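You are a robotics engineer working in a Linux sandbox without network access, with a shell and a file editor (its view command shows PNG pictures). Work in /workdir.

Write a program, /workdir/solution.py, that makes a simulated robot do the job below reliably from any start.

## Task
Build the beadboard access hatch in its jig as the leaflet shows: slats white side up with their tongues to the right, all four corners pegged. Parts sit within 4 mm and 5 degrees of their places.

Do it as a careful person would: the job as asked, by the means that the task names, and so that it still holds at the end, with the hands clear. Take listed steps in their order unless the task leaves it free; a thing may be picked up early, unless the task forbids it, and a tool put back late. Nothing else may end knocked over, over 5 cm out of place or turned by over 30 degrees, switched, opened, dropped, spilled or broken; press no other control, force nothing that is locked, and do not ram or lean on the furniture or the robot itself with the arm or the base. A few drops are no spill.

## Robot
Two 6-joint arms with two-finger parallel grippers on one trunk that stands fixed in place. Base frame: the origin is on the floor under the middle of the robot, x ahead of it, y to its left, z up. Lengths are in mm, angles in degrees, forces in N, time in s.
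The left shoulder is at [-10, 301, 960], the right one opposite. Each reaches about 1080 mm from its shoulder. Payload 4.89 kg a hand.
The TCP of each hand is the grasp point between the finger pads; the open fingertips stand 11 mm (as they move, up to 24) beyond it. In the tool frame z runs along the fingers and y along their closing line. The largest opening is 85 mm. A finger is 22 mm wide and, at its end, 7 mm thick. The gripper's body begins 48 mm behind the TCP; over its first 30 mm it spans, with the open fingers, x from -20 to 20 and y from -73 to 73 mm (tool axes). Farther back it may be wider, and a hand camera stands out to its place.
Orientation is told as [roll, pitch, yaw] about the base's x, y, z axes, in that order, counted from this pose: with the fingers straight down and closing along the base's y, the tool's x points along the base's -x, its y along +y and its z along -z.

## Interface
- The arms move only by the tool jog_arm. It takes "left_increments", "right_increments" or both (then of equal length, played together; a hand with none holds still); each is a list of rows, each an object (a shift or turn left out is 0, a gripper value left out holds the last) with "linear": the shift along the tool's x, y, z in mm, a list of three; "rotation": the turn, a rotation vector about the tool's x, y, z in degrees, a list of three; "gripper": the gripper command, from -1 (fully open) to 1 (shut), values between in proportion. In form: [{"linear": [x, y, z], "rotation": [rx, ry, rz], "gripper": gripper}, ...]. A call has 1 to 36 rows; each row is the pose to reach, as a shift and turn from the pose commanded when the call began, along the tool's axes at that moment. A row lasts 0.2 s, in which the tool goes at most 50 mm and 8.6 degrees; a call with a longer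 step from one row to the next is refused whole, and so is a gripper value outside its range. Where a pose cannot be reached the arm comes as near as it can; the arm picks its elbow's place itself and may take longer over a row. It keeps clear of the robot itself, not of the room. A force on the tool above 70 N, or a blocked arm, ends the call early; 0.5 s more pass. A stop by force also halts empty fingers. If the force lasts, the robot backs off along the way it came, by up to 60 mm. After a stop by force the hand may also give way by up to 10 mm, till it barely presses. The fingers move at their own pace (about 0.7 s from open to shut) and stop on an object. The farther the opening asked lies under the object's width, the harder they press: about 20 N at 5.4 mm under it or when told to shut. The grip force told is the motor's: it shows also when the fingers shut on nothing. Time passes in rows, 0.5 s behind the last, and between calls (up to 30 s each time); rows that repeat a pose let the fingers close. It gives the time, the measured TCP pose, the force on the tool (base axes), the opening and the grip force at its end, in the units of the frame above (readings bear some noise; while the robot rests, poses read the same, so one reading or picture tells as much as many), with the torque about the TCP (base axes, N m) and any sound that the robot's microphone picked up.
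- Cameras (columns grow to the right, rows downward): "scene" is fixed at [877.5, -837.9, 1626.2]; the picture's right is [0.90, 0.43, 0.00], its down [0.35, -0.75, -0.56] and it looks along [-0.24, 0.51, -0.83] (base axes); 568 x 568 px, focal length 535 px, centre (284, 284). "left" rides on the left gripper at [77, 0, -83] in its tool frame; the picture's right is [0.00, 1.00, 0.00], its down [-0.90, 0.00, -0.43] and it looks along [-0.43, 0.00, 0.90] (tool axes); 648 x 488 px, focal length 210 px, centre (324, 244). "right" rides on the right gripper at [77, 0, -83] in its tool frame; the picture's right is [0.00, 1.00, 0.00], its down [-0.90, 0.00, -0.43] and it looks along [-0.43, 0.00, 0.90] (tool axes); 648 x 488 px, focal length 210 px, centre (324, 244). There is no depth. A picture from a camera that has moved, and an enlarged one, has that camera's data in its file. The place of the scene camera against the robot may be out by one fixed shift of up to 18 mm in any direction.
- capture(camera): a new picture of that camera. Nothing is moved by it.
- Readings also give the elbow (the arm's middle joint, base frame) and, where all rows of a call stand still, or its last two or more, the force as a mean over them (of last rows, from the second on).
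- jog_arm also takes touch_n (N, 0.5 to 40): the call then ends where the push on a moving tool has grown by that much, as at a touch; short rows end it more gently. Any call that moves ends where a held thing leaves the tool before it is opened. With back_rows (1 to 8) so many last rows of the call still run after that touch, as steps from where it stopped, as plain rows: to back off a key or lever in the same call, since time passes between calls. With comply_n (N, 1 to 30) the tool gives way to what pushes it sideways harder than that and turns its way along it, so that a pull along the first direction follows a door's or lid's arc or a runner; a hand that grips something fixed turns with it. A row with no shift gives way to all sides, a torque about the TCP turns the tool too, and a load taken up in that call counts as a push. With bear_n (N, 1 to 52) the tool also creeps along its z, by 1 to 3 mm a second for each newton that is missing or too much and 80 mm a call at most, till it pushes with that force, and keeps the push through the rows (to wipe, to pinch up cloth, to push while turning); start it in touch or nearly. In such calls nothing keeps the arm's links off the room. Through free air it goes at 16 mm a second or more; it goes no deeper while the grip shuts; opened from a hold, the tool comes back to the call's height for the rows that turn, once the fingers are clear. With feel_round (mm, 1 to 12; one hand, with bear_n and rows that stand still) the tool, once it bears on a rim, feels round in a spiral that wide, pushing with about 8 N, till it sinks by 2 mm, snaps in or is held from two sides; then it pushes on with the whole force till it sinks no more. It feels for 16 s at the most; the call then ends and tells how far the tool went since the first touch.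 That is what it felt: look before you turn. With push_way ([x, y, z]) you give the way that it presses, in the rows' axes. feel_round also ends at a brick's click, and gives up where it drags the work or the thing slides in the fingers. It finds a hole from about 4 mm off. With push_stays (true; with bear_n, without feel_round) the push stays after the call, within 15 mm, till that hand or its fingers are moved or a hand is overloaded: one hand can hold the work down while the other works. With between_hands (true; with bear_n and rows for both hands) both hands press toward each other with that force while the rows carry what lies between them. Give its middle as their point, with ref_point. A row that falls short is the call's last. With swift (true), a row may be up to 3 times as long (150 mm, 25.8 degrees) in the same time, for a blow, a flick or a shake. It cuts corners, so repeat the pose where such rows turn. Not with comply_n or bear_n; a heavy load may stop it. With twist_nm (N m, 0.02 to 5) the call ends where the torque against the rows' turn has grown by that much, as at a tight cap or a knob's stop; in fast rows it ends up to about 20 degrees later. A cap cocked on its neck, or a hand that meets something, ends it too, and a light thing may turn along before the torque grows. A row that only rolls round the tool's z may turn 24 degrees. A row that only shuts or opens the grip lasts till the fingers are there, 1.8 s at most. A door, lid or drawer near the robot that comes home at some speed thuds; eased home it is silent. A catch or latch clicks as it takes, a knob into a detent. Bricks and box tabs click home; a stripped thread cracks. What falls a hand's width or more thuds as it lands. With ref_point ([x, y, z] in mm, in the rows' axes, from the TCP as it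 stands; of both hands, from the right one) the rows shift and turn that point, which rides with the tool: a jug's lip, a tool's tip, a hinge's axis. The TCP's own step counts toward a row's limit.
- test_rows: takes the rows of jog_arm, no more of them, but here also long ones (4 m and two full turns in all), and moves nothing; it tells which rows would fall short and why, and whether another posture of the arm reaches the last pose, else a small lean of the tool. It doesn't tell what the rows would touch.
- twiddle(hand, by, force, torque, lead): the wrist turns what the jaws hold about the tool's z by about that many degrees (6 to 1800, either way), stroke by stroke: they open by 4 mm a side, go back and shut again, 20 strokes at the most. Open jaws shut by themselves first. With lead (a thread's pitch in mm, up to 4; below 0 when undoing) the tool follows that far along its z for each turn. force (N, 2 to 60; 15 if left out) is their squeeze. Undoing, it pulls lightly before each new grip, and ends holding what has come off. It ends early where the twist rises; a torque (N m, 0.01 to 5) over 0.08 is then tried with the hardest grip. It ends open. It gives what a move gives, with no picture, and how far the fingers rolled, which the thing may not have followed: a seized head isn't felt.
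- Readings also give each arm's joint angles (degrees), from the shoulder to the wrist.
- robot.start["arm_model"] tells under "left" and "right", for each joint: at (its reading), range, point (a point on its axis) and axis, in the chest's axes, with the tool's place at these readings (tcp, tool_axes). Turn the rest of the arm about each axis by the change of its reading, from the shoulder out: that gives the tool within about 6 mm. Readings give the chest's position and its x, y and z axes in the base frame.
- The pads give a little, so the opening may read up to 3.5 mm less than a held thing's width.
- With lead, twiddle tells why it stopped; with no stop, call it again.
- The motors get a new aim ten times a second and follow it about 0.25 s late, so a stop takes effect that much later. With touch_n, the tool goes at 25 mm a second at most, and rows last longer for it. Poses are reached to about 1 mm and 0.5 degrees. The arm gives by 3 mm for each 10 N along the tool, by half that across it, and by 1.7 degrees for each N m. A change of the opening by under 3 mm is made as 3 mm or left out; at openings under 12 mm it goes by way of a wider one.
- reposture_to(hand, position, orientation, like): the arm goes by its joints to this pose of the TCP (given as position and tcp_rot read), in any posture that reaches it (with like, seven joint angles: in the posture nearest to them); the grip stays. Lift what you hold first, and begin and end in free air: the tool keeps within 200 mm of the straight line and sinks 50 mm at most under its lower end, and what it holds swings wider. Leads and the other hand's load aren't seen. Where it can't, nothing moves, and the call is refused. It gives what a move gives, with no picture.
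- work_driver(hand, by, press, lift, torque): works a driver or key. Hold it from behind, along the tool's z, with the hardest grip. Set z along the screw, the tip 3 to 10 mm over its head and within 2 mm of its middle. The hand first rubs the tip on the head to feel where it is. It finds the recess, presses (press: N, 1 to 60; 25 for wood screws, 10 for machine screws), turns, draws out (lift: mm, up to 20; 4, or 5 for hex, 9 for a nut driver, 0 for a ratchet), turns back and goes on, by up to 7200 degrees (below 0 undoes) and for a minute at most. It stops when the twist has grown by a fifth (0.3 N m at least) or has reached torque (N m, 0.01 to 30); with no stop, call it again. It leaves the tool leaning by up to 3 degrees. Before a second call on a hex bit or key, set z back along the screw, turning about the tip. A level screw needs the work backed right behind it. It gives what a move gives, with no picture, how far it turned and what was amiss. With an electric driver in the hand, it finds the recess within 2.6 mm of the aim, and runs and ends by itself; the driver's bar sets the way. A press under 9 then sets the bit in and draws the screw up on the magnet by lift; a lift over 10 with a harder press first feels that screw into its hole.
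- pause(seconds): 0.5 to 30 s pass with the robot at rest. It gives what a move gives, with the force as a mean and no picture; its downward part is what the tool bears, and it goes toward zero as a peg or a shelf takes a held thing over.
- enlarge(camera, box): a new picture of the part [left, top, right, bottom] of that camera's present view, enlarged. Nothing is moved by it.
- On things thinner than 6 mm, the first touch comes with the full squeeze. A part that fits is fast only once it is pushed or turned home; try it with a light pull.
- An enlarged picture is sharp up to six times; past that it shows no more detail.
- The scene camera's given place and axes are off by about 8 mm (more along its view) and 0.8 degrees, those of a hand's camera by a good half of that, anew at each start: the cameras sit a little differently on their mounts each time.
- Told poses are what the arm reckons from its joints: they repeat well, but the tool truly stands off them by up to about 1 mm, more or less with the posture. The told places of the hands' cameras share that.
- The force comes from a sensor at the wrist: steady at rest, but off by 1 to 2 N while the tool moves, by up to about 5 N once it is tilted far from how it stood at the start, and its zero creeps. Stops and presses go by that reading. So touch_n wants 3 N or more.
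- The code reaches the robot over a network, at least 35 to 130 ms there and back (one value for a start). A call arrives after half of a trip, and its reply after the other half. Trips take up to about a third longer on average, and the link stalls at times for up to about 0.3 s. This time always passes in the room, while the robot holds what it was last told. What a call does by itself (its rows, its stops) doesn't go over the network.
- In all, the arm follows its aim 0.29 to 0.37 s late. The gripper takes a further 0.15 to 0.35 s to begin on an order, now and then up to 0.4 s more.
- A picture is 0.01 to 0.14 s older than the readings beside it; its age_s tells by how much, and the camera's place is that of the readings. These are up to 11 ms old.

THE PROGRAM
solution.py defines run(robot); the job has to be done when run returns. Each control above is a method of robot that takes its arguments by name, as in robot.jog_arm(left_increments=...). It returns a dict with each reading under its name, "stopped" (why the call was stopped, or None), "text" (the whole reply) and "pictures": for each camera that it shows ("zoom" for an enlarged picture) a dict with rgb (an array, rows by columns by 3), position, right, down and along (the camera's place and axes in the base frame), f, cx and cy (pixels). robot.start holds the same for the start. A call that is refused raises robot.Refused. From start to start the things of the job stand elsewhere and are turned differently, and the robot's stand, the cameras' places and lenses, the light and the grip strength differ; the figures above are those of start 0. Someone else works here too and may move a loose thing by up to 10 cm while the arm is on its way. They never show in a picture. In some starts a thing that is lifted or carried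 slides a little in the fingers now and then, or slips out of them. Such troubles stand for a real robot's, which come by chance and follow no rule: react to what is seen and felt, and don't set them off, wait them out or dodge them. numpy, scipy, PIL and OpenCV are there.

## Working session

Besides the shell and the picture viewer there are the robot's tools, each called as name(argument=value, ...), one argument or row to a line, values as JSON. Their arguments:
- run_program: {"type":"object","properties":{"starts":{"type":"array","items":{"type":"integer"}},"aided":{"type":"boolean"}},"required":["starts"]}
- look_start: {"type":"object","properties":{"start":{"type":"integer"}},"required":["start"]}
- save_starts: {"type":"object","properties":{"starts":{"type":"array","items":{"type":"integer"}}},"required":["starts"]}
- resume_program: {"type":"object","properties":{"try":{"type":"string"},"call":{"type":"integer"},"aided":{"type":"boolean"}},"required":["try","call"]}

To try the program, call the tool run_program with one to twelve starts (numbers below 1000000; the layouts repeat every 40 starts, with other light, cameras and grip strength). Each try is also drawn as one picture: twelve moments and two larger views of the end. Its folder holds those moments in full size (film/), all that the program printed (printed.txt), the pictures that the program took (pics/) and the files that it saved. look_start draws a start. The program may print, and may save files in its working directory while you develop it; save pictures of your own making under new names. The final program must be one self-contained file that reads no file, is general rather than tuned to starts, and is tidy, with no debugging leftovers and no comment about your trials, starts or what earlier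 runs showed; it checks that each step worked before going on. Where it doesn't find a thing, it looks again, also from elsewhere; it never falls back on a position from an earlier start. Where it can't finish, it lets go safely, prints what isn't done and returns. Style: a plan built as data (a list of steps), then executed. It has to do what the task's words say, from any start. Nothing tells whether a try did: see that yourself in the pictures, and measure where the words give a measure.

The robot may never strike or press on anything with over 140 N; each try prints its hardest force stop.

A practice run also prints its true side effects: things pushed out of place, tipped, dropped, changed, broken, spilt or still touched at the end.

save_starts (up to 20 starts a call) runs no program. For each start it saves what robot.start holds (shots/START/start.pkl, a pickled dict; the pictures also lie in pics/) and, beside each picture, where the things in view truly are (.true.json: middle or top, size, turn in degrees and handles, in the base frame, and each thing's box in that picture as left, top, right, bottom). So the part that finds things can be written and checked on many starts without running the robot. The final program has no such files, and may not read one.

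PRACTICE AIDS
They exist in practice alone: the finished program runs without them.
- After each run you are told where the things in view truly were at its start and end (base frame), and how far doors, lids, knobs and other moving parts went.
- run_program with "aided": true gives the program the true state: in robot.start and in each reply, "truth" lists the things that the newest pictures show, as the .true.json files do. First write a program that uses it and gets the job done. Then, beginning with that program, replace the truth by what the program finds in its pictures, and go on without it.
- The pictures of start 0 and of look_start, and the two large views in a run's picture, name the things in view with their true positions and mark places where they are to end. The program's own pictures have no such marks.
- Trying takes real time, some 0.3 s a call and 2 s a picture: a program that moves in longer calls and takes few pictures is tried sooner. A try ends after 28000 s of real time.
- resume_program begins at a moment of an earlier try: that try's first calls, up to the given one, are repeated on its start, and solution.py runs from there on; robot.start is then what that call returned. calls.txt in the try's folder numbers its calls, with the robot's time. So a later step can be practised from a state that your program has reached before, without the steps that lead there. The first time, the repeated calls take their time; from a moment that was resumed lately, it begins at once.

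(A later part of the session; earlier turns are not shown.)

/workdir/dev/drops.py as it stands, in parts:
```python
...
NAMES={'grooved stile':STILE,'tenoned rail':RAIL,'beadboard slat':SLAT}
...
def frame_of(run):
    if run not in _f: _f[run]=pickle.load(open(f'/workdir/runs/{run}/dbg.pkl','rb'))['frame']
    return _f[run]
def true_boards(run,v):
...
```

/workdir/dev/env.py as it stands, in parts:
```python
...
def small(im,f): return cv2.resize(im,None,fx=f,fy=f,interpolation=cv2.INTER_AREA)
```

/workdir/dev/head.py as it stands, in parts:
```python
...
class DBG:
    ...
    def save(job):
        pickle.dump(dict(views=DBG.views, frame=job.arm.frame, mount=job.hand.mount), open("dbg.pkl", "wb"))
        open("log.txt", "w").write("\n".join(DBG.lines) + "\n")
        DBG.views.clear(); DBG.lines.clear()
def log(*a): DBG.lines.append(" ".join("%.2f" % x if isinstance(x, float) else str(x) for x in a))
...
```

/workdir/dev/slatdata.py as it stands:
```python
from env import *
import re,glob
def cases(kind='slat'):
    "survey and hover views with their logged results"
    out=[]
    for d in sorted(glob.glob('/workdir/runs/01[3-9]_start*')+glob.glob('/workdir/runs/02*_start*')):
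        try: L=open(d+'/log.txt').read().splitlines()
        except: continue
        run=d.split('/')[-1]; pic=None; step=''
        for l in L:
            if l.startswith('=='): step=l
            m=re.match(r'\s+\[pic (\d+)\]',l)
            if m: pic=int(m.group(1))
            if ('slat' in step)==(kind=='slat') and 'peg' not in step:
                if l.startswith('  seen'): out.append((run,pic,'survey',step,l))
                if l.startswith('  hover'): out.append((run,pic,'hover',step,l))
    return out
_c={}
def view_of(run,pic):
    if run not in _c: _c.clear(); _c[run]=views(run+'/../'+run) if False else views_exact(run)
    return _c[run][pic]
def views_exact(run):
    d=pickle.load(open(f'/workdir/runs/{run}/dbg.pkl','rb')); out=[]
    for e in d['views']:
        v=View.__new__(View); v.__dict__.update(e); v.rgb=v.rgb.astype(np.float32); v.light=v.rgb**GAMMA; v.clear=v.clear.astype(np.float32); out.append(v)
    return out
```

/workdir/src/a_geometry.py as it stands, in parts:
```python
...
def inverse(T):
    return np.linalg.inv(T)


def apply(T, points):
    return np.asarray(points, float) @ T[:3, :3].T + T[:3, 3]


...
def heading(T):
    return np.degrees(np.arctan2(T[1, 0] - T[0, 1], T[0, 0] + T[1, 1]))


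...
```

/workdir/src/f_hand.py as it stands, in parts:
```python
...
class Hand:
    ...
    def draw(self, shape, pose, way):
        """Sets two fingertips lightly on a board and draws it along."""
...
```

```bash
cd /workdir; grep -v 'shows\|seen' /tmp/t_drop.txt | cut -c1-200; grep -v 'shows' runs/019_start18/log.txt | cut -c1-200 | sed -n '6,75p'
```

```text
018_start18 27 MISS ('rail', [156.0, -1.0, 19.0], 172, 0) false [('rail', 140.0, -2.0, 21.0, -7, 2)]
018_start18 45 ok ('slat', [246.0, 1.0, 5.0], 89, 0) false [('slat', 488.0, -62.0, 11.0, 90, 1)]
018_start18 84 MISS ('stile', [197.0, -12.0, 36.0], 75, 0) false [('stile', 217.0, -6.0, 11.0, -106, 2)]
018_start19 8 MISS ('stile', [-82.0, -172.0, 11.0], 3, 90) false []
018_start19 71 ok ('slat', [357.0, -157.0, -1.0], 177, 5) false [('slat', 401.0, 31.0, -1.0, 87, 12)]
018_start24 16 ok ('rail', [95.0, -76.0, 29.0], 180, 8) false [('rail', -155.0, 71.0, -3.0, 177, 3)]
018_start24 24 MISS ('rail', [-71.0, -2.0, 24.0], 89, 89) false [('rail', -83.0, -1.0, 23.0, -98, 89)]
018_start26 76 ok ('stile', [-108.0, -71.0, 12.0], 26, 6) false [('stile', 232.0, -12.0, 12.0, -90, 0)]
018_start28 35 ok ('slat', [289.0, -140.0, 1.0], 14, 22) false [('slat', 442.0, 63.0, 10.0, -178, 5)]
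56 found 52 false 8 time 37.1
   [pic 4]
  calib [-0.12  2.01 -1.85  0.48 -0.83 -1.11  3.44 -0.31  0.44 -0.32] 0.99
  plate felt -0.41 [0.07 0.21 1.1 ]
  calib [ 0.05 -0.02  0.02  0.03 -0.81 -1.25  3.8  -0.32  0.44 -0.35] 0.99
   [pic 5]
  block [array([ 123.23, -175.77,  -12.  ,    0.  ,    0.  ,  179.94])]
== lay the left stile into the jig
   [pic 6]
  seen [('stile', -131.0, -76.0, -10.0, 180, 1), ('rail', -221.0, -6.0, -12.0, 178, 0), ('stile', -129.0, -171.0, -12.0, -1, 1), ('rail', -170.0, 91.0, -12.0, 166, 0)]
   [pic 7]
  hover stile [-0.14  0.57  0.04  0.98 -0.05  0.06] z -11.8 slope 0.1 1.00 1.25 3.90 (0, 0, 9) [-128.75 -171.22  -11.79   -0.87    0.13   -1.46]
  grip 44.70 31.00 [-0.08  0.28  0.57] [ 0.34 -0.5  -0.4   0.2   0.    0.12]
   [pic 8]
  in hand [-0.26 -0.48 -0.47  0.13  0.05 -0.01] 1.00 gap 44.70
  INJECTED drop at [-116.22 -156.4    41.2     0.3     0.06    6.29]
  TROUBLE injected drop [ -90.88 -128.3   107.88] 33.60
   [pic 9]
  seen [('stile', -132.0, -76.0, -12.0, -180, 0), ('stile', -113.0, -158.0, -12.0, -3, 0), ('rail', -221.0, -6.0, -11.0, 177, 0), ('rail', -169.0, 91.0, -12.0, 165, 1)]
   [pic 10]
  hover stile [-0.01  0.66 -0.34  0.54  0.16 -0.  ] z -11.9 slope 0.5 0.99 1.24 3.90 (0, 0, 9) [-112.81 -158.47  -11.55   -0.1    -0.08   -2.7 ]
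  grip 44.70 30.70 [-0.25  0.37  0.99] [-0.25  0.5   0.06  0.1  -0.1   0.12]
   [pic 11]
  in hand [ 0.12  0.38 -0.17 -0.06  0.04 -0.03] 1.00 gap 44.70
   [pic 12]
  in hand [ 0.05  0.28  0.03  0.11 -0.02 -0.04] 0.97 gap 44.70
  lowered [-0.58  0.76 -0.12] 0.03 [-0.57 -0.56  1.7 ] [-0.02 -0.04  0.01]
  slid [-6  0  0] True [22.4   0.34  0.38] 90.03 [ 0.21 -0.21 -0.5 ] [ 0.03 -0.01 -0.01]
   [pic 13]
  check [-0.06  0.16  0.  ] 0.02 1.00 0.5576801
== slide the near rail into the left stile
   [pic 14]
  seen [('stile', -132.0, -76.0, -11.0, 180, 2), ('rail', -221.0, -5.0, -12.0, 177, 0), ('rail', -170.0, 91.0, -12.0, 166, 0)]
   [pic 15]
  hover rail [ 0.02 -0.35 -0.54  0.   -0.41  0.02] z -12.1 slope 0.2 0.98 1.23 3.90 (180, 0, 9) [-220.9    -5.4   -11.58   -0.36   -0.25  177.48]
  met 9.07 stopped in row 5 (right hand): the force on the tool changed by as much as was asked; the commanded pose now lies on the row's line, as far along as the tool got
  drawing 50 20 [ 1.05 23.98] -3.65 [-1.34  0.36  2.  ]
    pressed -4.45 [-1.27  0.29  2.3 ]
    drawn [ 0.35 24.21 -4.65] [-2.33  0.08  1.8 ] None
  TROUBLE the fingers met something beside the rail [-224.53    8.17   65.48] 14.50
   [pic 16]
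  seen [('stile', -131.0, -76.0, -10.0, 180, 1), ('rail', -170.0, 91.0, -12.0, 166, 1), ('rail', -141.0, 27.0, -11.0, 168, 1)]
   [pic 17]
  hover rail [ 0.29 -0.04 -0.08  0.68 -0.1  -0.07] z -12.1 slope 0.3 0.98 1.23 1.77 (180, 30, 5) [-169.73   91.4   -11.99    0.05   -0.74  166.3 ]
  met 4.02 stopped in row 7 (right hand): the force on the tool changed by as much as was asked; the commanded pose now lies on the row's line, as far along as the tool got
  drawing 50 20 [ -5.71 -23.31] -0.01 [-1.27  0.85  3.3 ]
    pressed -0.01 [-1.2   1.06  5.4 ]
    drawn [ -5.72 -22.03  -0.31] [-0.98  3.11  6.4 ] None
  TROUBLE the fingers met something beside the rail [-182.35   58.92   64.48] 14.50
   [pic 18]
  seen [('stile', -131.0, -76.0, -10.0, 180, 1), ('rail', -141.0, 18.0, -11.0, 174, 1), ('rail', -176.0, 69.0, -12.0, 177, 0)]
   [pic 19]
  seen [('stile', -131.0, -76.0, -11.0, 180, 1), ('rail', -142.0, 19.0, -12.0, 174, 1), ('rail', -176.0, 69.0, -12.0, 177, 0)]
   [pic 20]
  seen [('stile', -132.0, -76.0, -10.0, -180, 1), ('rail', -176.0, 69.0, -12.0, 177, 0), ('rail', -142.0, 19.0, -13.0, 174, 0), ('stile', -16.0, 34.0, 54.0, -90, 87)]
   [pic 21]
  seen [('stile', -131.0, -76.0, -11.0, -180, 1), ('rail', -141.0, 18.0, -11.0, 174, 0), ('rail', -176.0, 69.0, -11.0, 177, 0)]
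   [pic 22]
  seen []
   [pic 23]
  hover rail [ 0.12 -0.8  -0.83  0.51  0.29 -0.17] z -12.2 slope 0.3 0.96 1.21 -5.55 (180, 0, 5) [-141.48   17.98  -11.35    0.69   -1.06  174.48]
  met 10.02 stopped in row 5 (right hand): the force on the tool changed by as much as was asked; the commanded pose now lies on the row's line, as far along as the tool got
  TROUBLE the rail is out of reach [-141.78   18.6    65.18] 50.50
   [pic 24]
  seen [('stile', -132.0, -76.0, -10.0, 180, 1), ('rail', -142.0, 18.0, -11.0, 174, 1), ('rail', -176.0, 70.0, -12.0, 177, 1)]
   [pic 25]
  seen [('stile', -131.0, -75.0, -11.0, -180, 1), ('rail', -141.0, 19.0, -12.0, 174, 2), ('rail', -176.0, 70.0, -12.0, 177, 0)]
   [pic 26]
  seen [('stile', -132.0, -75.0, -10.0, -180, 1), ('rail', -176.0, 69.0, -12.0, 177, 0), ('rail', -141.0, 19.0, -13.0, 174, 0), ('stile', -7.0, 46.0, 44.0, -90, 85)]
   [pic 27]
  seen [('stile', -131.0, -76.0, -11.0, -180, 1), ('rail', -175.0, 69.0, -11.0, 177, 0), ('rail', -141.0, 18.0, -12.0, 174, 1)]
```

```bash
cd /workdir; for s in 19; do echo "#### $s"; awk '/^==/{h=$0; buf=""} {buf=buf"\n"$0} END{print buf}' runs/019_start$s/log.txt | grep -v 'shows' | cut -c1-180 | head -64; done
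```

```text
#### 19

== slide the right stile onto the tenons
   [pic 81]
  seen [('stile', -227.0, -88.0, -12.0, -9, 1)]
   [pic 82]
  hover stile [ 0.28  0.48 -0.41  1.09  0.1  -0.09] z -12.1 slope 0.1 1.00 1.25 3.90 (180, 0, 9) [-227.34  -88.12  -11.67   -1.11   -0.14   -8.55]
  grip 44.80 44.60 [-0.66  0.38  0.3 ] [-0.24 -0.03 -0.07 -0.    0.2   0.07]
   [pic 83]
  in hand [ 0.01  0.09 -0.16  0.08 -0.13  0.04] 1.00 gap 44.80
  INJECTED drop at [257.5   -0.22  33.     0.     0.   -90.  ]
  TROUBLE injected drop [ 82.59 -31.2  106.21] 33.20
   [pic 84]
  seen [('stile', -47.0, -50.0, 10.0, -49, 10)]
   [pic 85]
  seen [('rail', 454.0, -82.0, -5.0, 94, 21)]
   [pic 86]
  seen [('stile', -54.0, -50.0, 21.0, -46, 2), ('stile', 253.0, 14.0, -12.0, 87, 2)]
   [pic 87]
  hover None [ 0.  0.  0. -0.  0.  0.] z -12.1 slope 1.7 2.91 (180, 0, 9) [253.01  14.23 -12.12  -1.3    1.37  87.36]
  TROUBLE the stile is not where it was seen [253.23  14.59  74.21] 57.20
   [pic 88]
  seen [('stile', -46.0, -49.0, 11.0, -49, 10)]
   [pic 89]
  seen [('rail', 469.0, -96.0, -15.0, 96, 21), ('rail', 151.0, -6.0, 57.0, 88, 74)]
   [pic 90]
  seen [('stile', -38.0, -39.0, -8.0, -46, 30)]
   [pic 91]
  hover stile [  2.51   3.98  45.85  -2.43 170.05 -12.23] z 33.9 slope 23.7 0.92 0.94 2.90 (180, -30, 9) [-37.91 -39.08  -7.91  27.79 -12.47 -44.94]
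   [pic 92]
  hover stile [ 4.88  3.34 -0.43  9.95 -0.1  -0.08] z 34.7 slope 15.3 0.91 0.91 3.90 (180, 0, 9) [-50.32 -53.9   33.93  63.97 147.45  22.3 ]
   [pic 93]
  hover stile [ 0.04 -0.11  0.03  0.42 -0.11 -0.05] z 34.7 slope 15.1 0.94 0.94 3.90 (180, 0, 9) [-51.46 -48.13  34.71  67.1  151.69   9.54]
  grip 47.20 44.80 [-0.84  1.37  1.68] [-0.25 -0.1  -0.27 -0.04 -0.13 -0.22]
  put down [-226.99  -87.7    15.82] -0.63
   [pic 94]
  seen [('stile', -227.0, -89.0, -11.0, 172, 1)]
   [pic 95]
  hover stile [-0.28  0.23 -0.63  0.3  -0.32  0.03] z -12.1 slope 0.5 1.00 1.25 3.90 (180, 0, 9) [-227.15  -89.05  -11.48   -0.26   -1.15  171.66]
  grip 44.80 44.50 [-1.09  0.63  0.44] [-0.56 -0.23 -0.39  0.3   0.1   0.1 ]
   [pic 96]
  in hand [-0.2   0.12 -0.07  0.01 -0.18 -0.13] 1.00 gap 44.80
   [pic 97]
  in hand [-0.28  0.06  0.18 -0.01  0.12  0.03] 0.88 gap 44.80
  lowered [-0.1   0.64 -0.2 ] -0.01 [-1.34  0.21 -0.6 ] [-0.01 -0.2   0.01]
   [pic 98]
  in hand [-0.58 -0.04 -0.04  0.02 -0.02  0.09] 1.00 gap 44.80
  lined [256.73   0.08  -0.14] -89.92
  slid on [243.92  -0.04   0.26] -90.92 [ 1.63  0.63 -0.4 ] [-0.06 -0.25 -0.2 ]
  slid [ 0. -3.  0.] False [244.49  -1.38   0.36] -90.52 [ 3.05  4.17 -0.5 ] [-0.18 -0.23 -0.35]
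  slid on [242.44  -1.76   0.67] -92.03 [-0.28  1.13 -0.8 ] [-0.12 -0.13 -0.14]
  slid [ 0. -3.  0.] True [242.66  -1.76   1.37] -92.03 [-0.35  1.34 -0.4 ] [-0.18 -0.16  0.02]
  slid on [240.47  -1.81   1.98] -93.74 [ 0.14  0.85 -1.8 ] [-0.13 -0.19 -0.03]
  slid [ 0. -3.  0.] True [240.55  -1.81   2.18] -93.75 [-0.7   1.84 -2.4 ] [-0.09 -0.18 -0.1 ]
  slid on [240.41  -2.03   3.29] -93.75 [ 0.36  1.2  -2.1 ] [-0.11 -0.23 -0.02]
  slid [ 0. -3.  0.] True [240.55  -2.04   3.49] -93.75 [-0.63  1.77 -2.3 ] [-0.11 -0.21 -0.06]
   [pic 99]
  check [ 7.71 -0.92  0.  ] -0.35 0.20 0.42655057
   [pic 100]
  check [18.32 -1.42  0.  ] -0.41 0.24 0.2855677
  TROUBLE the right stile is not seen in the jig [222.75  10.05 139.91] 85.20
   [pic 101]
  seen [('stile', 241.0, -2.0, 0.0, -94, 0)]
   [pic 102]
  hover stile [-0.07 -0.19 -0.19 -0.12 -0.22 -0.02] z -0.1 slope 0.1 1.00 1.25 -1.62 (180, 0, 9) [240.56  -1.85   0.11   0.23  -0.05 -94.27]
```

```bash
cd /workdir; awk '/^==/{h=$0; buf=""} {buf=buf"\n"$0} END{print buf}' runs/019_start19/log.txt | grep -v 'shows' | cut -c1-180 | sed -n '65,85p'; cd dev; cat > a_tmp.py <<'EOF'
from drops import *
ims=[draw(view_of('019_start18',k),[],1,False) for k in (15,16)]+[draw(view_of('019_start19',k),[],1,False) for k in (97,99,102,81)]
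save(ims,3)
EOF
python3 a_tmp.py
```

```text
  grip 44.80 45.10 [-0.96  0.57  0.64] [ 0.23 -0.04 -0.16  0.2   0.2   0.01]
  TROUBLE the hand was stopped on its way: stopped in row 4 (right hand): the held thing left the tool; the commanded pose is now the measured one [240.33  -1.79  64.81] 33.20
   [pic 103]
  seen [('stile', 243.0, -2.0, 0.0, -95, 0)]
   [pic 104]
  hover stile [-0.13 -0.09 -0.04 -0.11 -0.16 -0.01] z 0.0 slope 0.2 1.00 1.25 0.85 (180, -30, 5) [243.44  -1.75   0.08  -0.05   0.08 -94.5 ]
  grip 44.80 44.50 [-1.11  1.2  -0.01] [-0.34 -0.43 -0.34 -0.   -0.2  -0.11]
   [pic 105]
  in hand [ 0.35  0.2  -0.1  -0.14 -0.14 -0.08] 0.96 gap 44.80
   [pic 106]
  in hand [-0.23  0.01  0.09  0.03  0.13  0.05] 0.95 gap 44.80
  lowered [-0.39  0.32  7.76] -0.25 [-0.92  1.2  -0.8 ] [-0.28 -0.12 -0.01]
   [pic 107]
  in hand [ 0.45 -0.    0.11  0.06 -0.23  0.04] 1.00 gap 44.80
  caught [-0.39 -0.13  7.87] pitch 0.84
  lowered [ 0.07 -0.28  7.78] 0.29 [-1.13  1.13 -0.1 ] [-0.3  -0.11 -0.02]
   [pic 108]
  in hand [ 0.1   0.12  0.61 -0.16 -0.81  0.11] 1.00 gap 44.80
  caught [ 0.18 -0.38  8.38] pitch 0.75
  lowered [0.75 0.26 7.26] 0.20 [-1.48  0.5  -1.5 ] [-0.04 -0.2  -0.01]
   [pic 109]
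```

View /tmp/m.png

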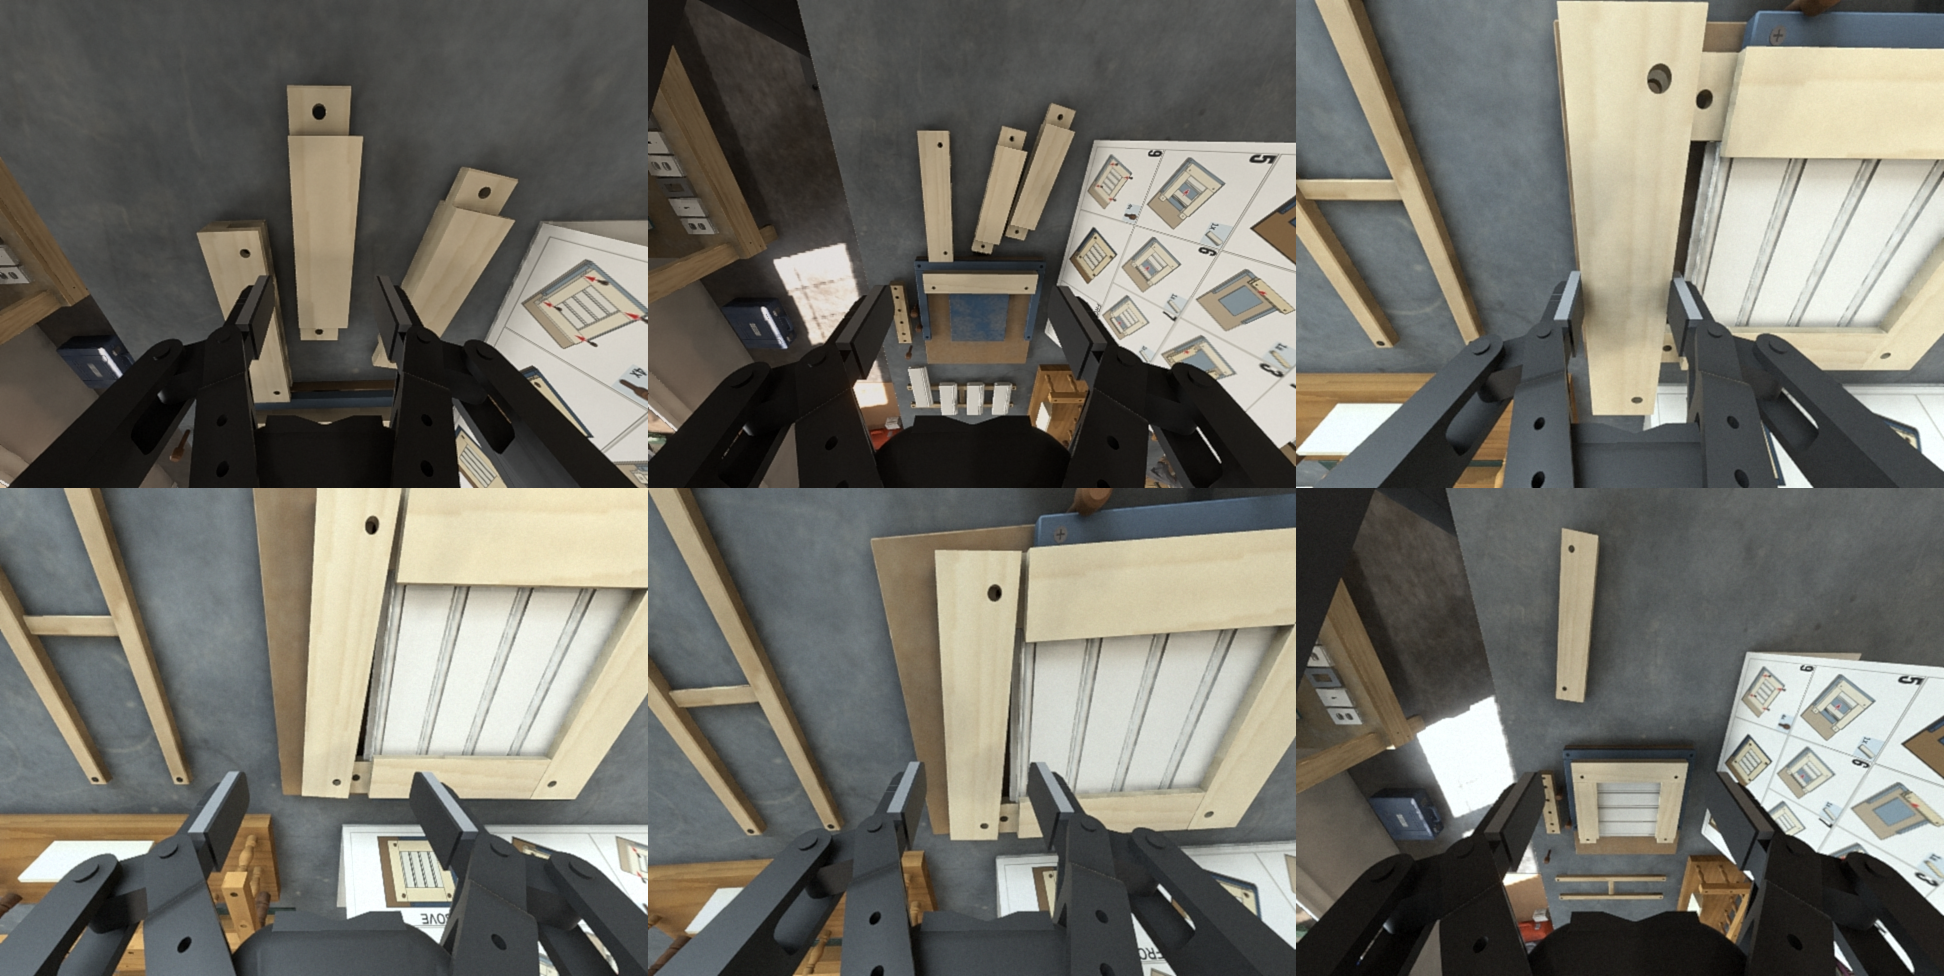

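```bash
cd /workdir/dev; cat > a_tmp.py <<'EOF'
from drops import *
run='019_start19'
F=inverse(frame_of(run))
for k in (30,60,81,97,98,99,102):
    v=view_of(run,k); T=v.truth['things'] if isinstance(v.truth,dict) else v.truth
    print(k,[(t['name'].split()[1],*apply(F,t['centre']).round(1).tolist(),round((t['yaw']+heading(F)+45)%90-45,1)) for t in T if t['name'] in NAMES and 0<apply(F,t['centre'])[0]<300])
print(T[0])
EOF
python3 a_tmp.py; cd ..; grep -h -A12 'slide the right stile' runs/01[5-9]_*/log.txt | grep -c lined; for d in runs/01[3-9]_*; do awk -v d=$d '/^==/{s=$0} /check/&&s~/rail/{c[s]=$3" "$4" "$5} /lined/{l=$0; getline; printf "%s | %s | %s\n", substr(d,6), l, substr($0,1,44)}' $d/log.txt 2>/dev/null; done | awk '{print}' | tail -48
```

```text
30 [('stile', 22.6, -0.3, 12.0, np.float64(-0.1)), ('rail', 125.0, -88.9, 12.0, np.float64(-0.1)), ('rail', 38.3, 93.0, 66.0, np.float64(4.9))]
60 [('stile', 22.6, -0.3, 12.0, np.float64(-0.1)), ('rail', 124.3, -88.2, 12.0, np.float64(-0.1)), ('rail', 125.3, 87.9, 12.0, np.float64(-0.1)), ('slat', 60.1, -1.1, 12.0, np.float64(-0.1)), ('slat', 103.2, -0.5, 12.0, np.float64(-0.1)), ('slat', 239.0, -0.7, 8.0, np.float64(-0.1))]
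81 [('stile', 22.6, -0.3, 12.0, np.float64(-0.1)), ('rail', 125.0, -88.9, 12.0, np.float64(-0.1)), ('rail', 125.3, 86.5, 12.0, np.float64(-0.1)), ('slat', 60.8, -0.4, 12.0, np.float64(-0.1)), ('slat', 103.2, -0.5, 12.0, np.float64(-0.1)), ('slat', 145.7, -0.6, 12.0, np.float64(-0.1)), ('slat', 187.4, -1.3, 12.0, np.float64(-0.1))]
97 [('stile', 22.6, -0.3, 12.0, np.float64(-0.1)), ('rail', 125.7, -88.2, 12.0, np.float64(-0.1)), ('stile', 258.1, -0.1, 46.0, np.float64(-0.1)), ('rail', 125.3, 86.5, 12.0, np.float64(-0.1)), ('slat', 60.8, -0.4, 12.0, np.float64(-0.1)), ('slat', 103.2, -0.5, 12.0, np.float64(-0.1)), ('slat', 145.7, -0.6, 12.0, np.float64(-0.1)), ('slat', 188.1, -0.6, 12.0, np.float64(-0.1))]
98 [('stile', 22.6, -0.3, 12.0, np.float64(-0.1)), ('rail', 125.7, -88.2, 12.0, np.float64(-0.1)), ('stile', 257.4, 0.7, 12.0, np.float64(-0.1)), ('rail', 125.3, 86.5, 12.0, np.float64(-0.1)), ('slat', 60.8, -0.4, 12.0, np.float64(-0.1)), ('slat', 103.2, -0.5, 12.0, np.float64(-0.1)), ('slat', 145.7, -0.6, 12.0, np.float64(-0.1)), ('slat', 188.1, -0.6, 12.0, np.float64(-0.1))]
99 [('stile', 21.9, 0.4, 12.0, np.float64(-0.1)), ('rail', 125.0, -87.5, 12.0, np.float64(-0.1)), ('stile', 240.4, -2.1, 12.0, np.float64(-4.1)), ('rail', 126.0, 87.2, 12.0, np.float64(-0.1)), ('slat', 60.8, -0.4, 12.0, np.float64(-0.1)), ('slat', 103.2, -0.5, 12.0, np.float64(-0.1)), ('slat', 145.7, -0.6, 12.0, np.float64(-0.1)), ('slat', 188.8, -1.3, 12.0, np.float64(-0.1))]
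102 [('stile', 21.9, 0.4, 12.0, np.float64(-0.1)), ('rail', 125.0, -87.5, 12.0, np.float64(-0.1)), ('stile', 240.4, -2.1, 12.0, np.float64(-4.1)), ('rail', 126.0, 87.2, 12.0, np.float64(-0.1)), ('slat', 60.8, -0.4, 12.0, np.float64(-0.1)), ('slat', 103.2, -0.5, 12.0, np.float64(-0.1)), ('slat', 145.7, -0.6, 12.0, np.float64(-0.1)), ('slat', 188.8, -1.3, 12.0, np.float64(-0.1))]
{'name': 'grooved stile', 'centre': [684.0, -89.0, 764.0], 'size': [45.0, 220.0, 24.0], 'yaw': -45.0, 'tilt': 0, 'foot_top_z': [752.0, 776.0]}
0
013_start72 |   lined [257.28  -0.34  -0.03] -89.87 |   slid [-42.   0.   0.] True [227.29  -0.28 
014_start42 |   lined [257.89   0.19   0.05] -89.97 |   slid [-42.   0.   0.] True [227.62   0.46 
014_start46 |   lined [258.71   0.51   0.12] -90.28 |   slid [-42.   0.   0.] True [227.73   0.4  
014_start55 |   lined [257.6   -0.1   -0.02] -90.16 |   slid [-42.   0.   0.] True [227.4    0.14 
014_start57 |   lined [257.58   0.29  -0.27] -90.58 |   slid [-42.   0.   0.] True [227.45   0.32 
014_start67 |   lined [258.56   0.41   0.16] -89.84 |   slid [-42.   0.   0.] True [227.65   0.11 
014_start76 |   lined [257.04   0.41   0.14] -90.19 |   slid [-42.   0.   0.] True [227.83   0.72 
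015_start101 |   lined [257.65   0.42  -0.16] -90.51 |   slid [-42.   0.   0.] True [227.45   0.36 
015_start107 |   lined [257.19   0.03   0.39] -90.16 |   slid [-42.   0.   0.] True [227.28  -0.2  
015_start111 |   lined [257.27   0.09  -0.33] -90.20 |   slid [-42.   0.   0.] True [239.44  -1.05 
015_start111 |   lined [259.45  -1.84   0.18] -91.01 |   slid [-42.   0.   0.] True [243.72  -0.92 
015_start111 |   lined [256.85  -0.42  -0.5 ] -90.52 |   slid [-42.   0.   0.] True [227.07   0.06 
015_start112 |   lined [256.96  -0.47  -0.19] -90.21 |   slid [-42.   0.   0.] True [226.2    0.13 
015_start116 |   lined [259.17  -0.12  -0.07] -90.15 |   slid [-42.   0.   0.] True [227.49   0.49 
015_start119 |   lined [257.57  -0.07  -0.18] -90.16 |   slid [-42.   0.   0.] True [227.79   0.27 
015_start53 |   lined [258.01   0.21   0.27] -90.02 |   slid [-42.   0.   0.] True [227.45  -0.25 
015_start90 |   lined [257.35  -0.26   0.08] -90.17 |   slid [-42.   0.   0.] True [226.66  -0.26 
015_start97 |   lined [256.61   0.34   0.09] -90.14 |   slid [-42.   0.   0.] True [227.05  -0.4  
017_start120 |   lined [257.5    0.18  -0.17] -90.00 |   slid [-42.   0.   0.] True [227.3    0.05 
017_start122 |   lined [257.31   1.23   0.18] -90.32 |   slid [-42.   0.   0.] True [227.53   1.87 
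017_start123 |   lined [258.41  -0.47  -0.21] -89.75 |   slid [-42.   0.   0.] True [241.68  -0.74 
017_start123 |   lined [258.98  -1.5    0.69] -91.28 |   slid [-42.   0.   0.] True [243.35  -1.85 
017_start123 |   lined [259.3   -0.86   2.41] -89.29 |   slid [-42.   0.   0.] True [242.06  -0.89 
017_start123 |   lined [258.92  -0.22   3.54] -87.88 |   slid [-42.   0.   0.] True [248.19  -0.04 
017_start123 |   lined [259.18   0.53   5.28] -86.90 |   slid [-42.   0.   0.] True [246.9    0.12 
017_start123 |   lined [257.99   1.06   6.23] -90.10 |   slid [-42.   0.   0.] True [251.71   1.15 
017_start123 |   lined [257.23  -1.09   1.33] -89.96 |   slid [-42.   0.   0.] True [253.69  -1.5  
017_start123 |   lined [257.52  -1.33   0.71] -89.57 |   slid [-42.   0.   0.] True [253.    -1.53 
017_start123 |   lined [257.97  -1.79   0.98] -89.77 |   slid [-42.   0.   0.] True [253.94  -1.99 
017_start123 |   lined [256.51  -2.68   0.63] -90.03 |   slid [-42.   0.   0.] True [253.75  -2.67 
017_start123 |   lined [257.83  -3.53   0.81] -90.16 |   slid [-42.   0.   0.] True [243.43  -3.13 
017_start123 |   lined [256.89  -2.81   0.7 ] -89.86 |   slid [-42.   0.   0.] True [243.06  -2.76 
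017_start123 |   lined [257.82  -0.43   0.47] -89.98 |   slid [-42.   0.   0.] True [225.71  -0.61 
017_start124 |   lined [258.38  -0.43   0.08] -89.80 |   slid [-42.   0.   0.] True [227.11  -1.08 
017_start126 |   lined [257.44   0.44  -0.16] -89.92 |   slid [-42.   0.   0.] True [227.32  -0.16 
017_start127 |   lined [259.15   0.36   0.1 ] -90.12 |   slid [-42.   0.   0.] True [227.32   0.28 
017_start129 |   lined [257.71   0.15  -0.19] -89.90 |   slid [-42.   0.   0.] True [226.59   0.07 
017_start132 |   lined [258.02  -0.37   0.02] -90.01 |   slid [-42.   0.   0.] True [227.54  -0.36 
017_start134 |   lined [258.09   0.19  -0.22] -90.08 |   slid [-42.   0.   0.] True [227.47  -0.04 
017_start135 |   lined [257.99  -0.36  -0.12] -90.02 |   slid [-42.   0.   0.] True [227.09  -0.69 
017_start136 |   lined [258.21  -0.59   0.1 ] -90.21 |   slid [-42.   0.   0.] True [227.59  -0.73 
018_start26 |   lined [258.57   0.69  -0.42] -90.10 |   slid on [227.53   0.97  -0.31] -89.80 [1.2
019_start19 |   lined [256.73   0.08  -0.14] -89.92 |   slid on [243.92  -0.04   0.26] -90.92 [ 1.
019_start2 |   lined [258.82  -0.02   0.02] -89.94 |   slid on [227.06   0.17  -0.48] -90.04 [ 3.
019_start20 |   lined [258.04  -0.1    0.79] -90.01 |   slid on [226.91  -0.6    0.3 ] -90.12 [-1.
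019_start23 |   lined [257.62  -0.07   0.  ] -90.07 |   slid on [227.36   0.41   0.  ] -90.07 [ 0.
019_start24 |   lined [256.94  -0.55  -0.34] -90.11 |   slid on [226.88  -0.9   -0.24] -90.11 [1.2
019_start28 |   lined [257.44   0.32  -0.27] -90.11 |   slid on [244.07  -0.19   0.14] -89.21 [ 2.
```

```bash
cd /workdir; awk '/^==/{h=$0; buf=""} {buf=buf"\n"$0} END{print buf}' runs/019_start22/log.txt | grep -v 'shows' | sed 's/   \[pic \([0-9]*\)\]/P\1/' | tr '\n' '|' | sed 's/|P/\nP/g' | cut -c1-200 | head -24; echo; awk '/^== slide the first slat/{p=1} /^== slide the second/{p=0} p' runs/019_start22/log.txt | grep -v 'shows' | sed 's/   \[pic \([0-9]*\)\]/P\1/' | tr '\n' '|' | sed 's/|P/\nP/g; s/stopped in row[^|]*//g' | cut -c1-420 | head -12
```

```text
|== slide the right stile onto the tenons
P83|  seen [('stile', -118.0, -160.0, 9.0, -8, 89)]
P84|  hover rail [ -1.46   1.87  -0.36  -0.25   1.14 179.25] z 11.3 slope 90.0 0.72 0.97 3.90 (180, 0, 9) [-118.29 -159.78    9.48   90.48   -7.55   -6.57]|  TROUBLE the stile is not where it was seen
P85|  seen [('stile', -118.0, -160.0, 9.0, -8, 89)]
P86|  seen [('stile', -127.0, -160.0, 6.0, -9, 89)]
P87|  seen [('stile', -113.0, -161.0, 7.0, -10, 89)]
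P88|  seen []
P89|  seen [('stile', 238.0, -6.0, 24.0, -91, 2)]
P90|  hover None [ 0.  0.  0. -0.  0. -0.] z 23.5 slope 1.8 3.90 (180, 0, 9) [237.57  -5.8   23.5   -1.86  -0.88 -91.2 ]|  TROUBLE the stile is not where it was seen [237.53  -4.68 110.06] 57.20
P91|  seen [('stile', -118.0, -160.0, 9.0, -8, 89)]
P92|  seen [('stile', -119.0, -160.0, 10.0, -9, 90)]
P93|  seen [('stile', -113.0, -161.0, 6.0, -10, 89)]
P94|  seen []
P95|  seen [('stile', 238.0, -5.0, 23.0, -91, 1)]
P96|  hover None [ 0.  0.  0.  0. -0. -0.] z 23.1 slope 1.3 3.90 (180, 0, 9) [237.54  -5.31  23.06  -1.29  -0.68 -91.21]|  TROUBLE the stile is not where it was seen [237.74  -4.89 109.76] 57.20
P97|  seen [('stile', -117.0, -161.0, 7.0, -9, 89)]
P98|  seen [('stile', -119.0, -157.0, 16.0, -10, 89)]
P99|  seen [('stile', -113.0, -161.0, 7.0, -10, 89)]
P100|  seen []
P101|  seen [('stile', 238.0, -6.0, 23.0, -91, 2)]
P102|  hover None [-0.  0.  0.  0. -0.  0.] z 22.9 slope 1.5 3.90 (180, 0, 9) [237.87  -5.6   22.86  -1.52  -0.74 -90.94]|  TROUBLE the stile is not where it was seen [238.24  -3.97 109.56] 57.20
P103|  seen [('stile', -117.0, -160.0, 8.0, -9, 89)]
P104|  seen [('stile', -121.0, -165.0, -2.0, -9, 87), ('stile', -105.0, -147.0, 43.0, -10, 83)]
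P105|  hover None [ 0. -0.  0.  0.  0.  0.] z 42.8 slope 83.1 3.90 (180, 0, 9) [-105.   -146.72   42.77   82.93   -6.43   -7.86]|  TROUBLE the stile is not where it was seen [-107.02 -159.01  129.66] 

== slide the first slat into the grooves
P35|  seen [('slat', 449.0, -2.0, -1.0, -180, 1), ('slat', 449.0, -78.0, -0.0, 180, 1), ('slat', 390.0, 116.0, -2.0, 173, 3), ('slat', 393.0, -163.0, -1.0, 174, 5)]
P36|  hover slat [-0.38  0.7  -1.62 -0.55  2.86  1.31] z -2.4 slope 7.5 1.00 1.25 3.90 (0, 0, 9) [ 393.42 -163.43   -0.83   -7.03    1.19  173.84]|  grip 47.30 38.60 [1.55 0.13 1.22] [-0.49 -0.52  0.81 -0.17 -0.21 -0.24]
P37|  in hand [ 0.72 -0.55 -0.49 -0.2   0.07  0.17] 0.97 gap 47.30|  INJECTED drop at [ 294.27 -148.94   49.96   -0.41   -0.27  167.56]|  TROUBLE injected drop [ 283.11 -119.31  101.26] 35.20
P38|  seen [('slat', 283.0, -153.0, -5.0, -149, 15), ('slat', 449.0, -2.0, -1.0, -180, 1), ('slat', 448.0, -79.0, 1.0, -180, 2), ('slat', 384.0, 117.0, -2.0, -177, 3)]
P39|  hover slat [ 0.96 -0.21  1.23 -1.38 -0.38 -0.16] z -4.2 slope 16.8 0.99 1.24 2.90 (180, 30, 9) [ 283.12 -152.91   -5.45   -5.46   20.02 -147.57]|  met 10.52 |  drawing 20 0 [ 11.87 -19.67] 0.74 [1.77 0.21 0.7 ]|    pressed 0.74 [ 1.56 -0.    4.2 ]|    drawn [ 12.06 -19.76  -0.86] [1.27 0.85 0.4 ] None|  TROUBLE the fingers met something beside the slat [ 295.82 -173.76   68.06] 14.10
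P40|  seen [('slat', 286.0, -157.0, -8.0, -151, 1), ('slat', 448.0, -80.0, 1.0, -180, 1), ('slat', 449.0, -2.0, -1.0, -180, 1), ('slat', 389.0, 115.0, -4.0, 176, 11)]
P41|  hover slat [ 1.02 -0.66  0.93 -8.22 -0.17 -0.04] z -7.1 slope 9.5 1.00 1.25 2.90 (180, 30, 9) [ 285.86 -157.47   -8.08   -0.55    1.6  -151.04]
P42|  hover slat [-0.05 -0.32 -0.28 -1.21 -0.11  0.05] z -7.4 slope 10.7 1.00 1.25 2.90 (180, 30, 9) [ 284.66 -157.4    -7.13   -3.57   12.36 -150.64]|  met 11.26 |  drawing 20 0 [ 11.41 -20.64] 0.53 [2.4  0.42 0.4 ]|    pressed 0.43 [ 1.77 -0.21  4.7 ]|    drawn [ 11.12 -20.27  -0.97] [2.05 0.35 0.3 ] None|  TROUBLE the fingers met something beside the slat [ 296.95 -177.02   67.36] 14.10
P43|  seen [('slat', 288.0, -160.0, -12.0, -153, 0), ('slat', 448.0, -79.0, 1.0, -180, 2), ('slat', 449.0, -2.0, -1.0, -180, 1), ('slat', 381.0, 119.0, -4.0, -171, 9)]
P44|  hover slat [ 0.37 -0.23  0.01 -0.34  0.42  0.05] z -12.2 slope 0.6 1.00 1.25 2.60 (0, 30, 9) [ 287.57 -159.96  -12.26    0.25   -0.23 -152.81]|  met 10.21 |  drawing 20 0 [ 10.98 -21.34] -0.15 [ 0.92 -0.07  1.1 ]|    pressed -0.25 [0.92 0.07 5.  ]|    drawn [ 11.43 -20.97  -0.25] [0.64 2.62 5.3 ] None|  TROUBLE the fingers met something beside the slat [ 298.36 -179.28   67.66] 13.60
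P45|  seen [('slat', 299.0, -178.0, -11.0, -141, 1), ('slat', 448.0, -79.0, 2.0, -180, 3), ('slat', 443.0, -9.0, 10.0, -178, 5), ('slat', 384.0, 120.0, -4.0, -170, 10)]
```

```bash
cd /workdir; cat > dev/s.sh <<'EOF'
#!/bin/bash
# dev/s.sh RUN 'step regex' [width]: one step's log, a line for each picture
awk -v pat="$2" '/^==/{p=($0~pat)} p' /workdir/runs/$1/log.txt | grep -v 'shows' | sed 's/   \[pic \([0-9]*\)\]/P\1/; s/  */ /g; s/stopped in row.*//' | tr '\n' '|' | sed 's/|P/\nP/g; s/|==/\n==/g' | cut -c1-${3:-200}; echo
EOF
chmod +x dev/s.sh; dev/s.sh 019_start24 'right stile' 150 | head -34; dev/s.sh 019_start28 'fourth slat' 150 | head -12
```

```text
== slide the right stile onto the tenons
P82| seen [('stile', -136.0, -89.0, -11.0, 171, 1)]
P83| hover stile [-0.56 0.61 -1.26 -0.83 0.57 0.13] z -12.1 slope 0.3 1.00 1.25 3.90 (180, 0, 9) [-135.89 -89.11 -10.82 1.18 1.6 170.95]| grip 45.20 2
P84| in hand [ 0.03 -0.69 -0.57 0.33 -0.07 -0.19] 1.00 gap 45.20| INJECTED drop at [ 45.93 -48.42 41.08 0.07 -0.15 -143.27]| TROUBLE injected drop [10
P85| seen []
P86| seen []
P87| seen []
P88| seen []
P89| seen []
P90| seen []
P91| seen []| TROUBLE no loose stile was found [119.88 -40.06 260.19] 85.30
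P92| seen []
P93| seen []
P94| seen []
P95| seen []
P96| seen [('stile', 105.0, -253.0, -10.0, 0, 12)]
P97| hover None [ 0. -0. 0. -0. 0. -0.] z -10.4 slope 12.0 3.90 (180, 0, 9) [ 105.17 -253.19 -10.39 -11.92 1.28 -0.22]| TROUBLE the stile is not where
P98| seen []
P99| seen []
P100| seen []
P101| seen []
P102| seen []
P103| seen []
P104| seen []| TROUBLE no loose stile was found [120.65 -40.14 260.19] 85.30
P105| seen []
P106| seen []
P107| seen []
P108| seen []
P109| seen [('stile', 106.0, -254.0, -10.0, 0, 12)]
P110| hover None [ 0. 0. 0. 0. -0. 0.] z -10.0 slope 12.5 3.90 (180, 0, 9) [ 106.49 -253.5 -9.96 -12.44 1.12 -0.35]| TROUBLE the stile is not where it
P111| seen []
P112| seen []
P113| seen []
P114| seen []
== slide the fourth slat into the grooves
P59| seen [('slat', 447.0, 72.0, 7.0, -178, 4)]| TROUBLE the slat is not where it was seen [447.42 73.01 32.09] 45.90
P60| seen [('slat', 447.0, 73.0, 7.0, -179, 4)]| TROUBLE the slat is not where it was seen [448.06 73.51 31.89] 45.90
P61| seen [('slat', 447.0, 72.0, 7.0, -179, 5)]| TROUBLE the slat is not where it was seen [448.27 72.31 32.49] 45.90
P62| seen [('slat', 449.0, 75.0, -0.0, -180, 3)]| drawing 25 0 (0, -140) -2.47 [0.14 2.4 3.4 ]| pressed -2.57 [-0.14 1.98 5.5 ]| drawn [ -0.02 -138.92
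P63| seen [('slat', 449.0, -61.0, -1.0, -176, 1)]
P64| hover slat [-0.75 -0.21 -1.95 -0.53 0.98 0.19] z -2.5 slope 0.4 1.00 1.25 3.90 (0, 0, 9) [ 448.78 -60.62 -0.57 -1.04 -1.28 -176.07]| grip 47.30 3
P65| in hand [ 0.11 0.42 -0.03 0.07 -0.04 0.13] 0.95 gap 47.30| INJECTED drop at [248.79 -10.04 41.77 -0.01 0. 105.68]| TROUBLE injected drop [238.16 
P66| seen [('slat', 260.0, -7.0, -1.0, 104, 0)]
P67| hover slat [-0.62 0.19 0.29 0.88 -0. -0. ] z -0.5 slope 1.0 1.00 1.25 3.16 (0, 0, 9) [260.16 -7.5 -0.8 0.23 -0.02 104.5 ]| grip 47.30 33.80 [ 0.0
P68| in hand [-0.09 0.02 -0.36 0.04 -0.19 -0.03] 1.00 gap 47.30
P69| in hand [ 0.13 0.05 0.08 -0.02 -0.06 0.07] 1.00 gap 47.30| lowered [ 0.35 0.1 -0.69] 0.04 [-0.35 -1.06 1.9 ] [ 0.06 -0.04 0.01]| level 0.30 0.15|
```

```bash
cd /workdir/dev; cat > a_tmp.py <<'EOF'
from drops import *
ims=[draw(view_of(r,k),[],1,False) for r,k in (('019_start22',39),('019_start22',44),('019_start22',84),('019_start24',85),('019_start24',86),('019_start28',59))]
save([small(i,0.8) for i in ims],3)
for r,k in (('019_start22',84),('019_start24',85),('019_start28',59),('019_start22',44)):
    print([(b[0].name,b[1].round(),round(b[2]),b[3]) for b in true_boards(r,view_of(r,k))])
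EOF
python3 a_tmp.py
```

```text
[('stile', array([-121., -171.,   12.]), 171, 90)]
[('stile', array([ 32., -52.,  36.]), 29, 0)]
[('stile', array([-211.,  -85.,    0.]), 177, 0), ('slat', array([449.,  77.,   3.]), 0, 0)]
[('stile', array([-121., -171.,   12.]), 171, 90), ('slat', array([ 287., -159.,   -6.]), 27, 0), ('slat', array([449., -77.,   4.]), 180, 0), ('slat', array([449.,  -0.,   4.]), 180, 0), ('slat', array([389., 118.,   3.]), 171, 7)]
```

View /tmp/m.png

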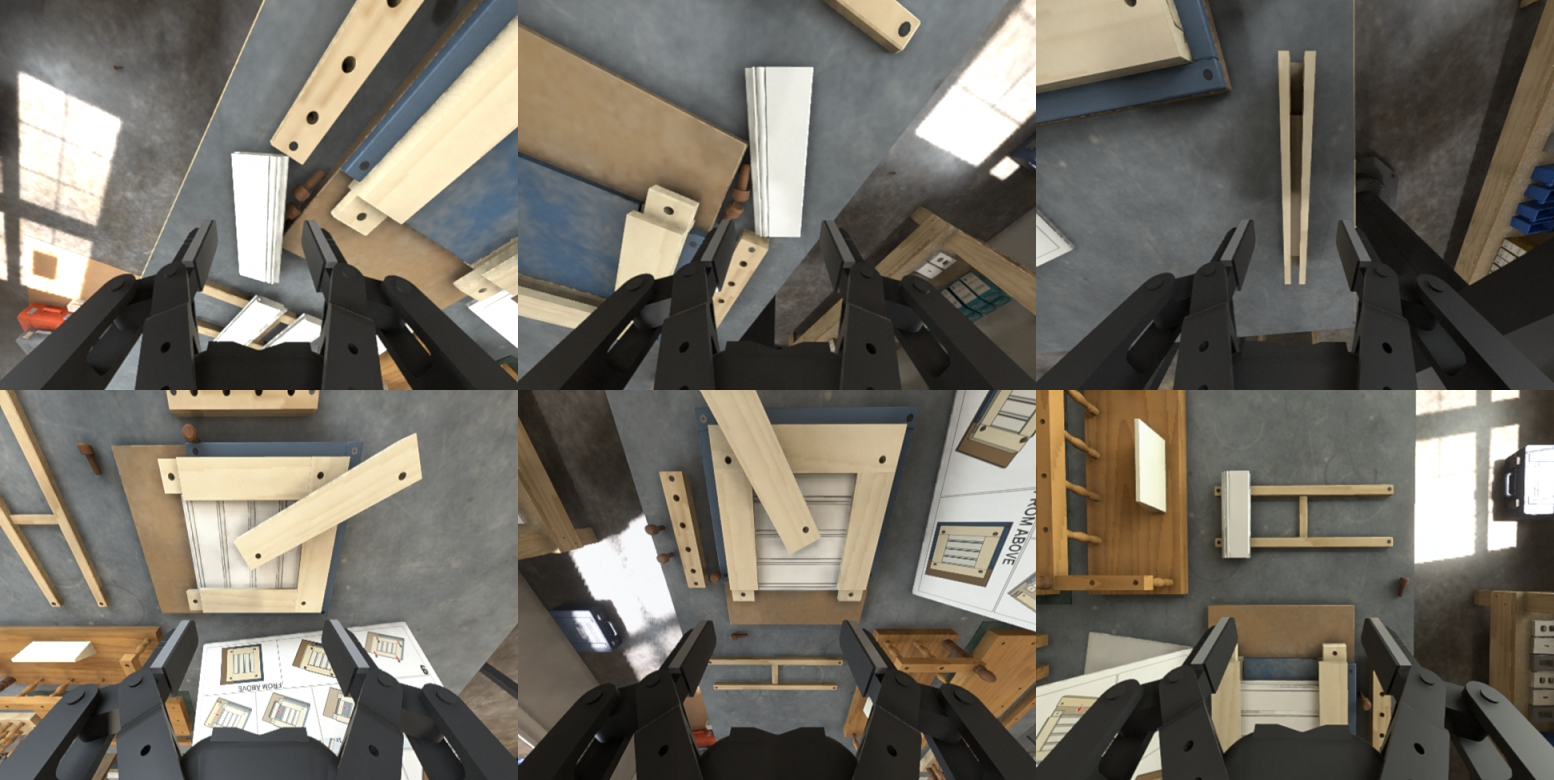

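```bash
cd /workdir; for d in runs/019_*; do dev/s.sh $(basename $d) . 600 | grep -E 'hover.*slope (6|7|8|9)[0-9]\.' | sed -E 's/\[[^]]*\]//g' | sed "s/^/$(basename $d) /" | cut -c1-230; done; dev/s.sh 019_start28 'right stile' 700 | tail -4
```

```text
019_start22 P10| hover rail  z 12.7 slope 84.3 0.73 0.98 3.90 (0, 0, 9) | TROUBLE the stile is not where it was seen  56.80
019_start22 P84| hover rail  z 11.3 slope 90.0 0.72 0.97 3.90 (180, 0, 9) | TROUBLE the stile is not where it was seen  57.20
019_start22 P105| hover None  z 42.8 slope 83.1 3.90 (180, 0, 9) | TROUBLE the stile is not where it was seen  57.20
019_start22 P111| hover stile  z 8.3 slope 84.1 0.95 1.02 3.90 (180, 0, 9) | grip 24.00 38.20  | put down  18.11| put down  1.66
019_start22 P113| hover None  z 10.3 slope 89.8 3.90 (180, 0, 9) | TROUBLE the stile is not where it was seen  56.80
019_start22 P115| hover stile  z 9.9 slope 84.6 0.95 0.97 3.90 (180, 0, 9) 
019_start22 P116| hover stile  z 10.2 slope 85.3 0.95 1.01 3.90 (180, 0, 9) | grip 24.00 38.40  | TROUBLE the hand was stopped on its way: 
019_start23 P31| hover rail  z 10.9 slope 89.9 0.94 0.99 3.90 (0, 0, 9) | grip 23.90 38.90  | put down  0.90
P80| in hand [ 0.11 -0.06 -0.1 0.02 -0.02 0.04] 0.91 gap 44.80| lowered [ 0.4 0.02 -0.41] -0.08 [-0.07 -0.5 1.9 ] [0.16 0.04 0.06]
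P81| in hand [-0.04 0.74 -0.37 0.02 0.01 -0.03] 1.00 gap 45.10| lined [257.44 0.32 -0.27] -90.11| slid on [244.07 -0.19 0.14] -89.21 [ 2.83 -0.42 0.1 ] [ 0.03 -0.04 0.21]| slid [0. 3. 0.] True [244.92 1.58 -0.06] -89.71 [ 0.21 -1.2 0.7 ] [ 0.13 -0.06 0.04]| slid on [242.73 1.53 0.45] -88.31 [0.85 0. 0.5 ] [-0.05 0.01 0.08]| slid [0. 3. 0.] True [242.94 2.03 0.66] -88.41 [ 0.71 -1.7 0.4 ] [0.05 0.08 0.01]| slid on [227.59 0.76 0.95] -90.11 [ 1.77 -1.2 -0.9 ] [ 0.11 -0.06 0.01]
P82| check [-0.04 0.24 -0. ] -0.05 0.85 0.7615026|
```

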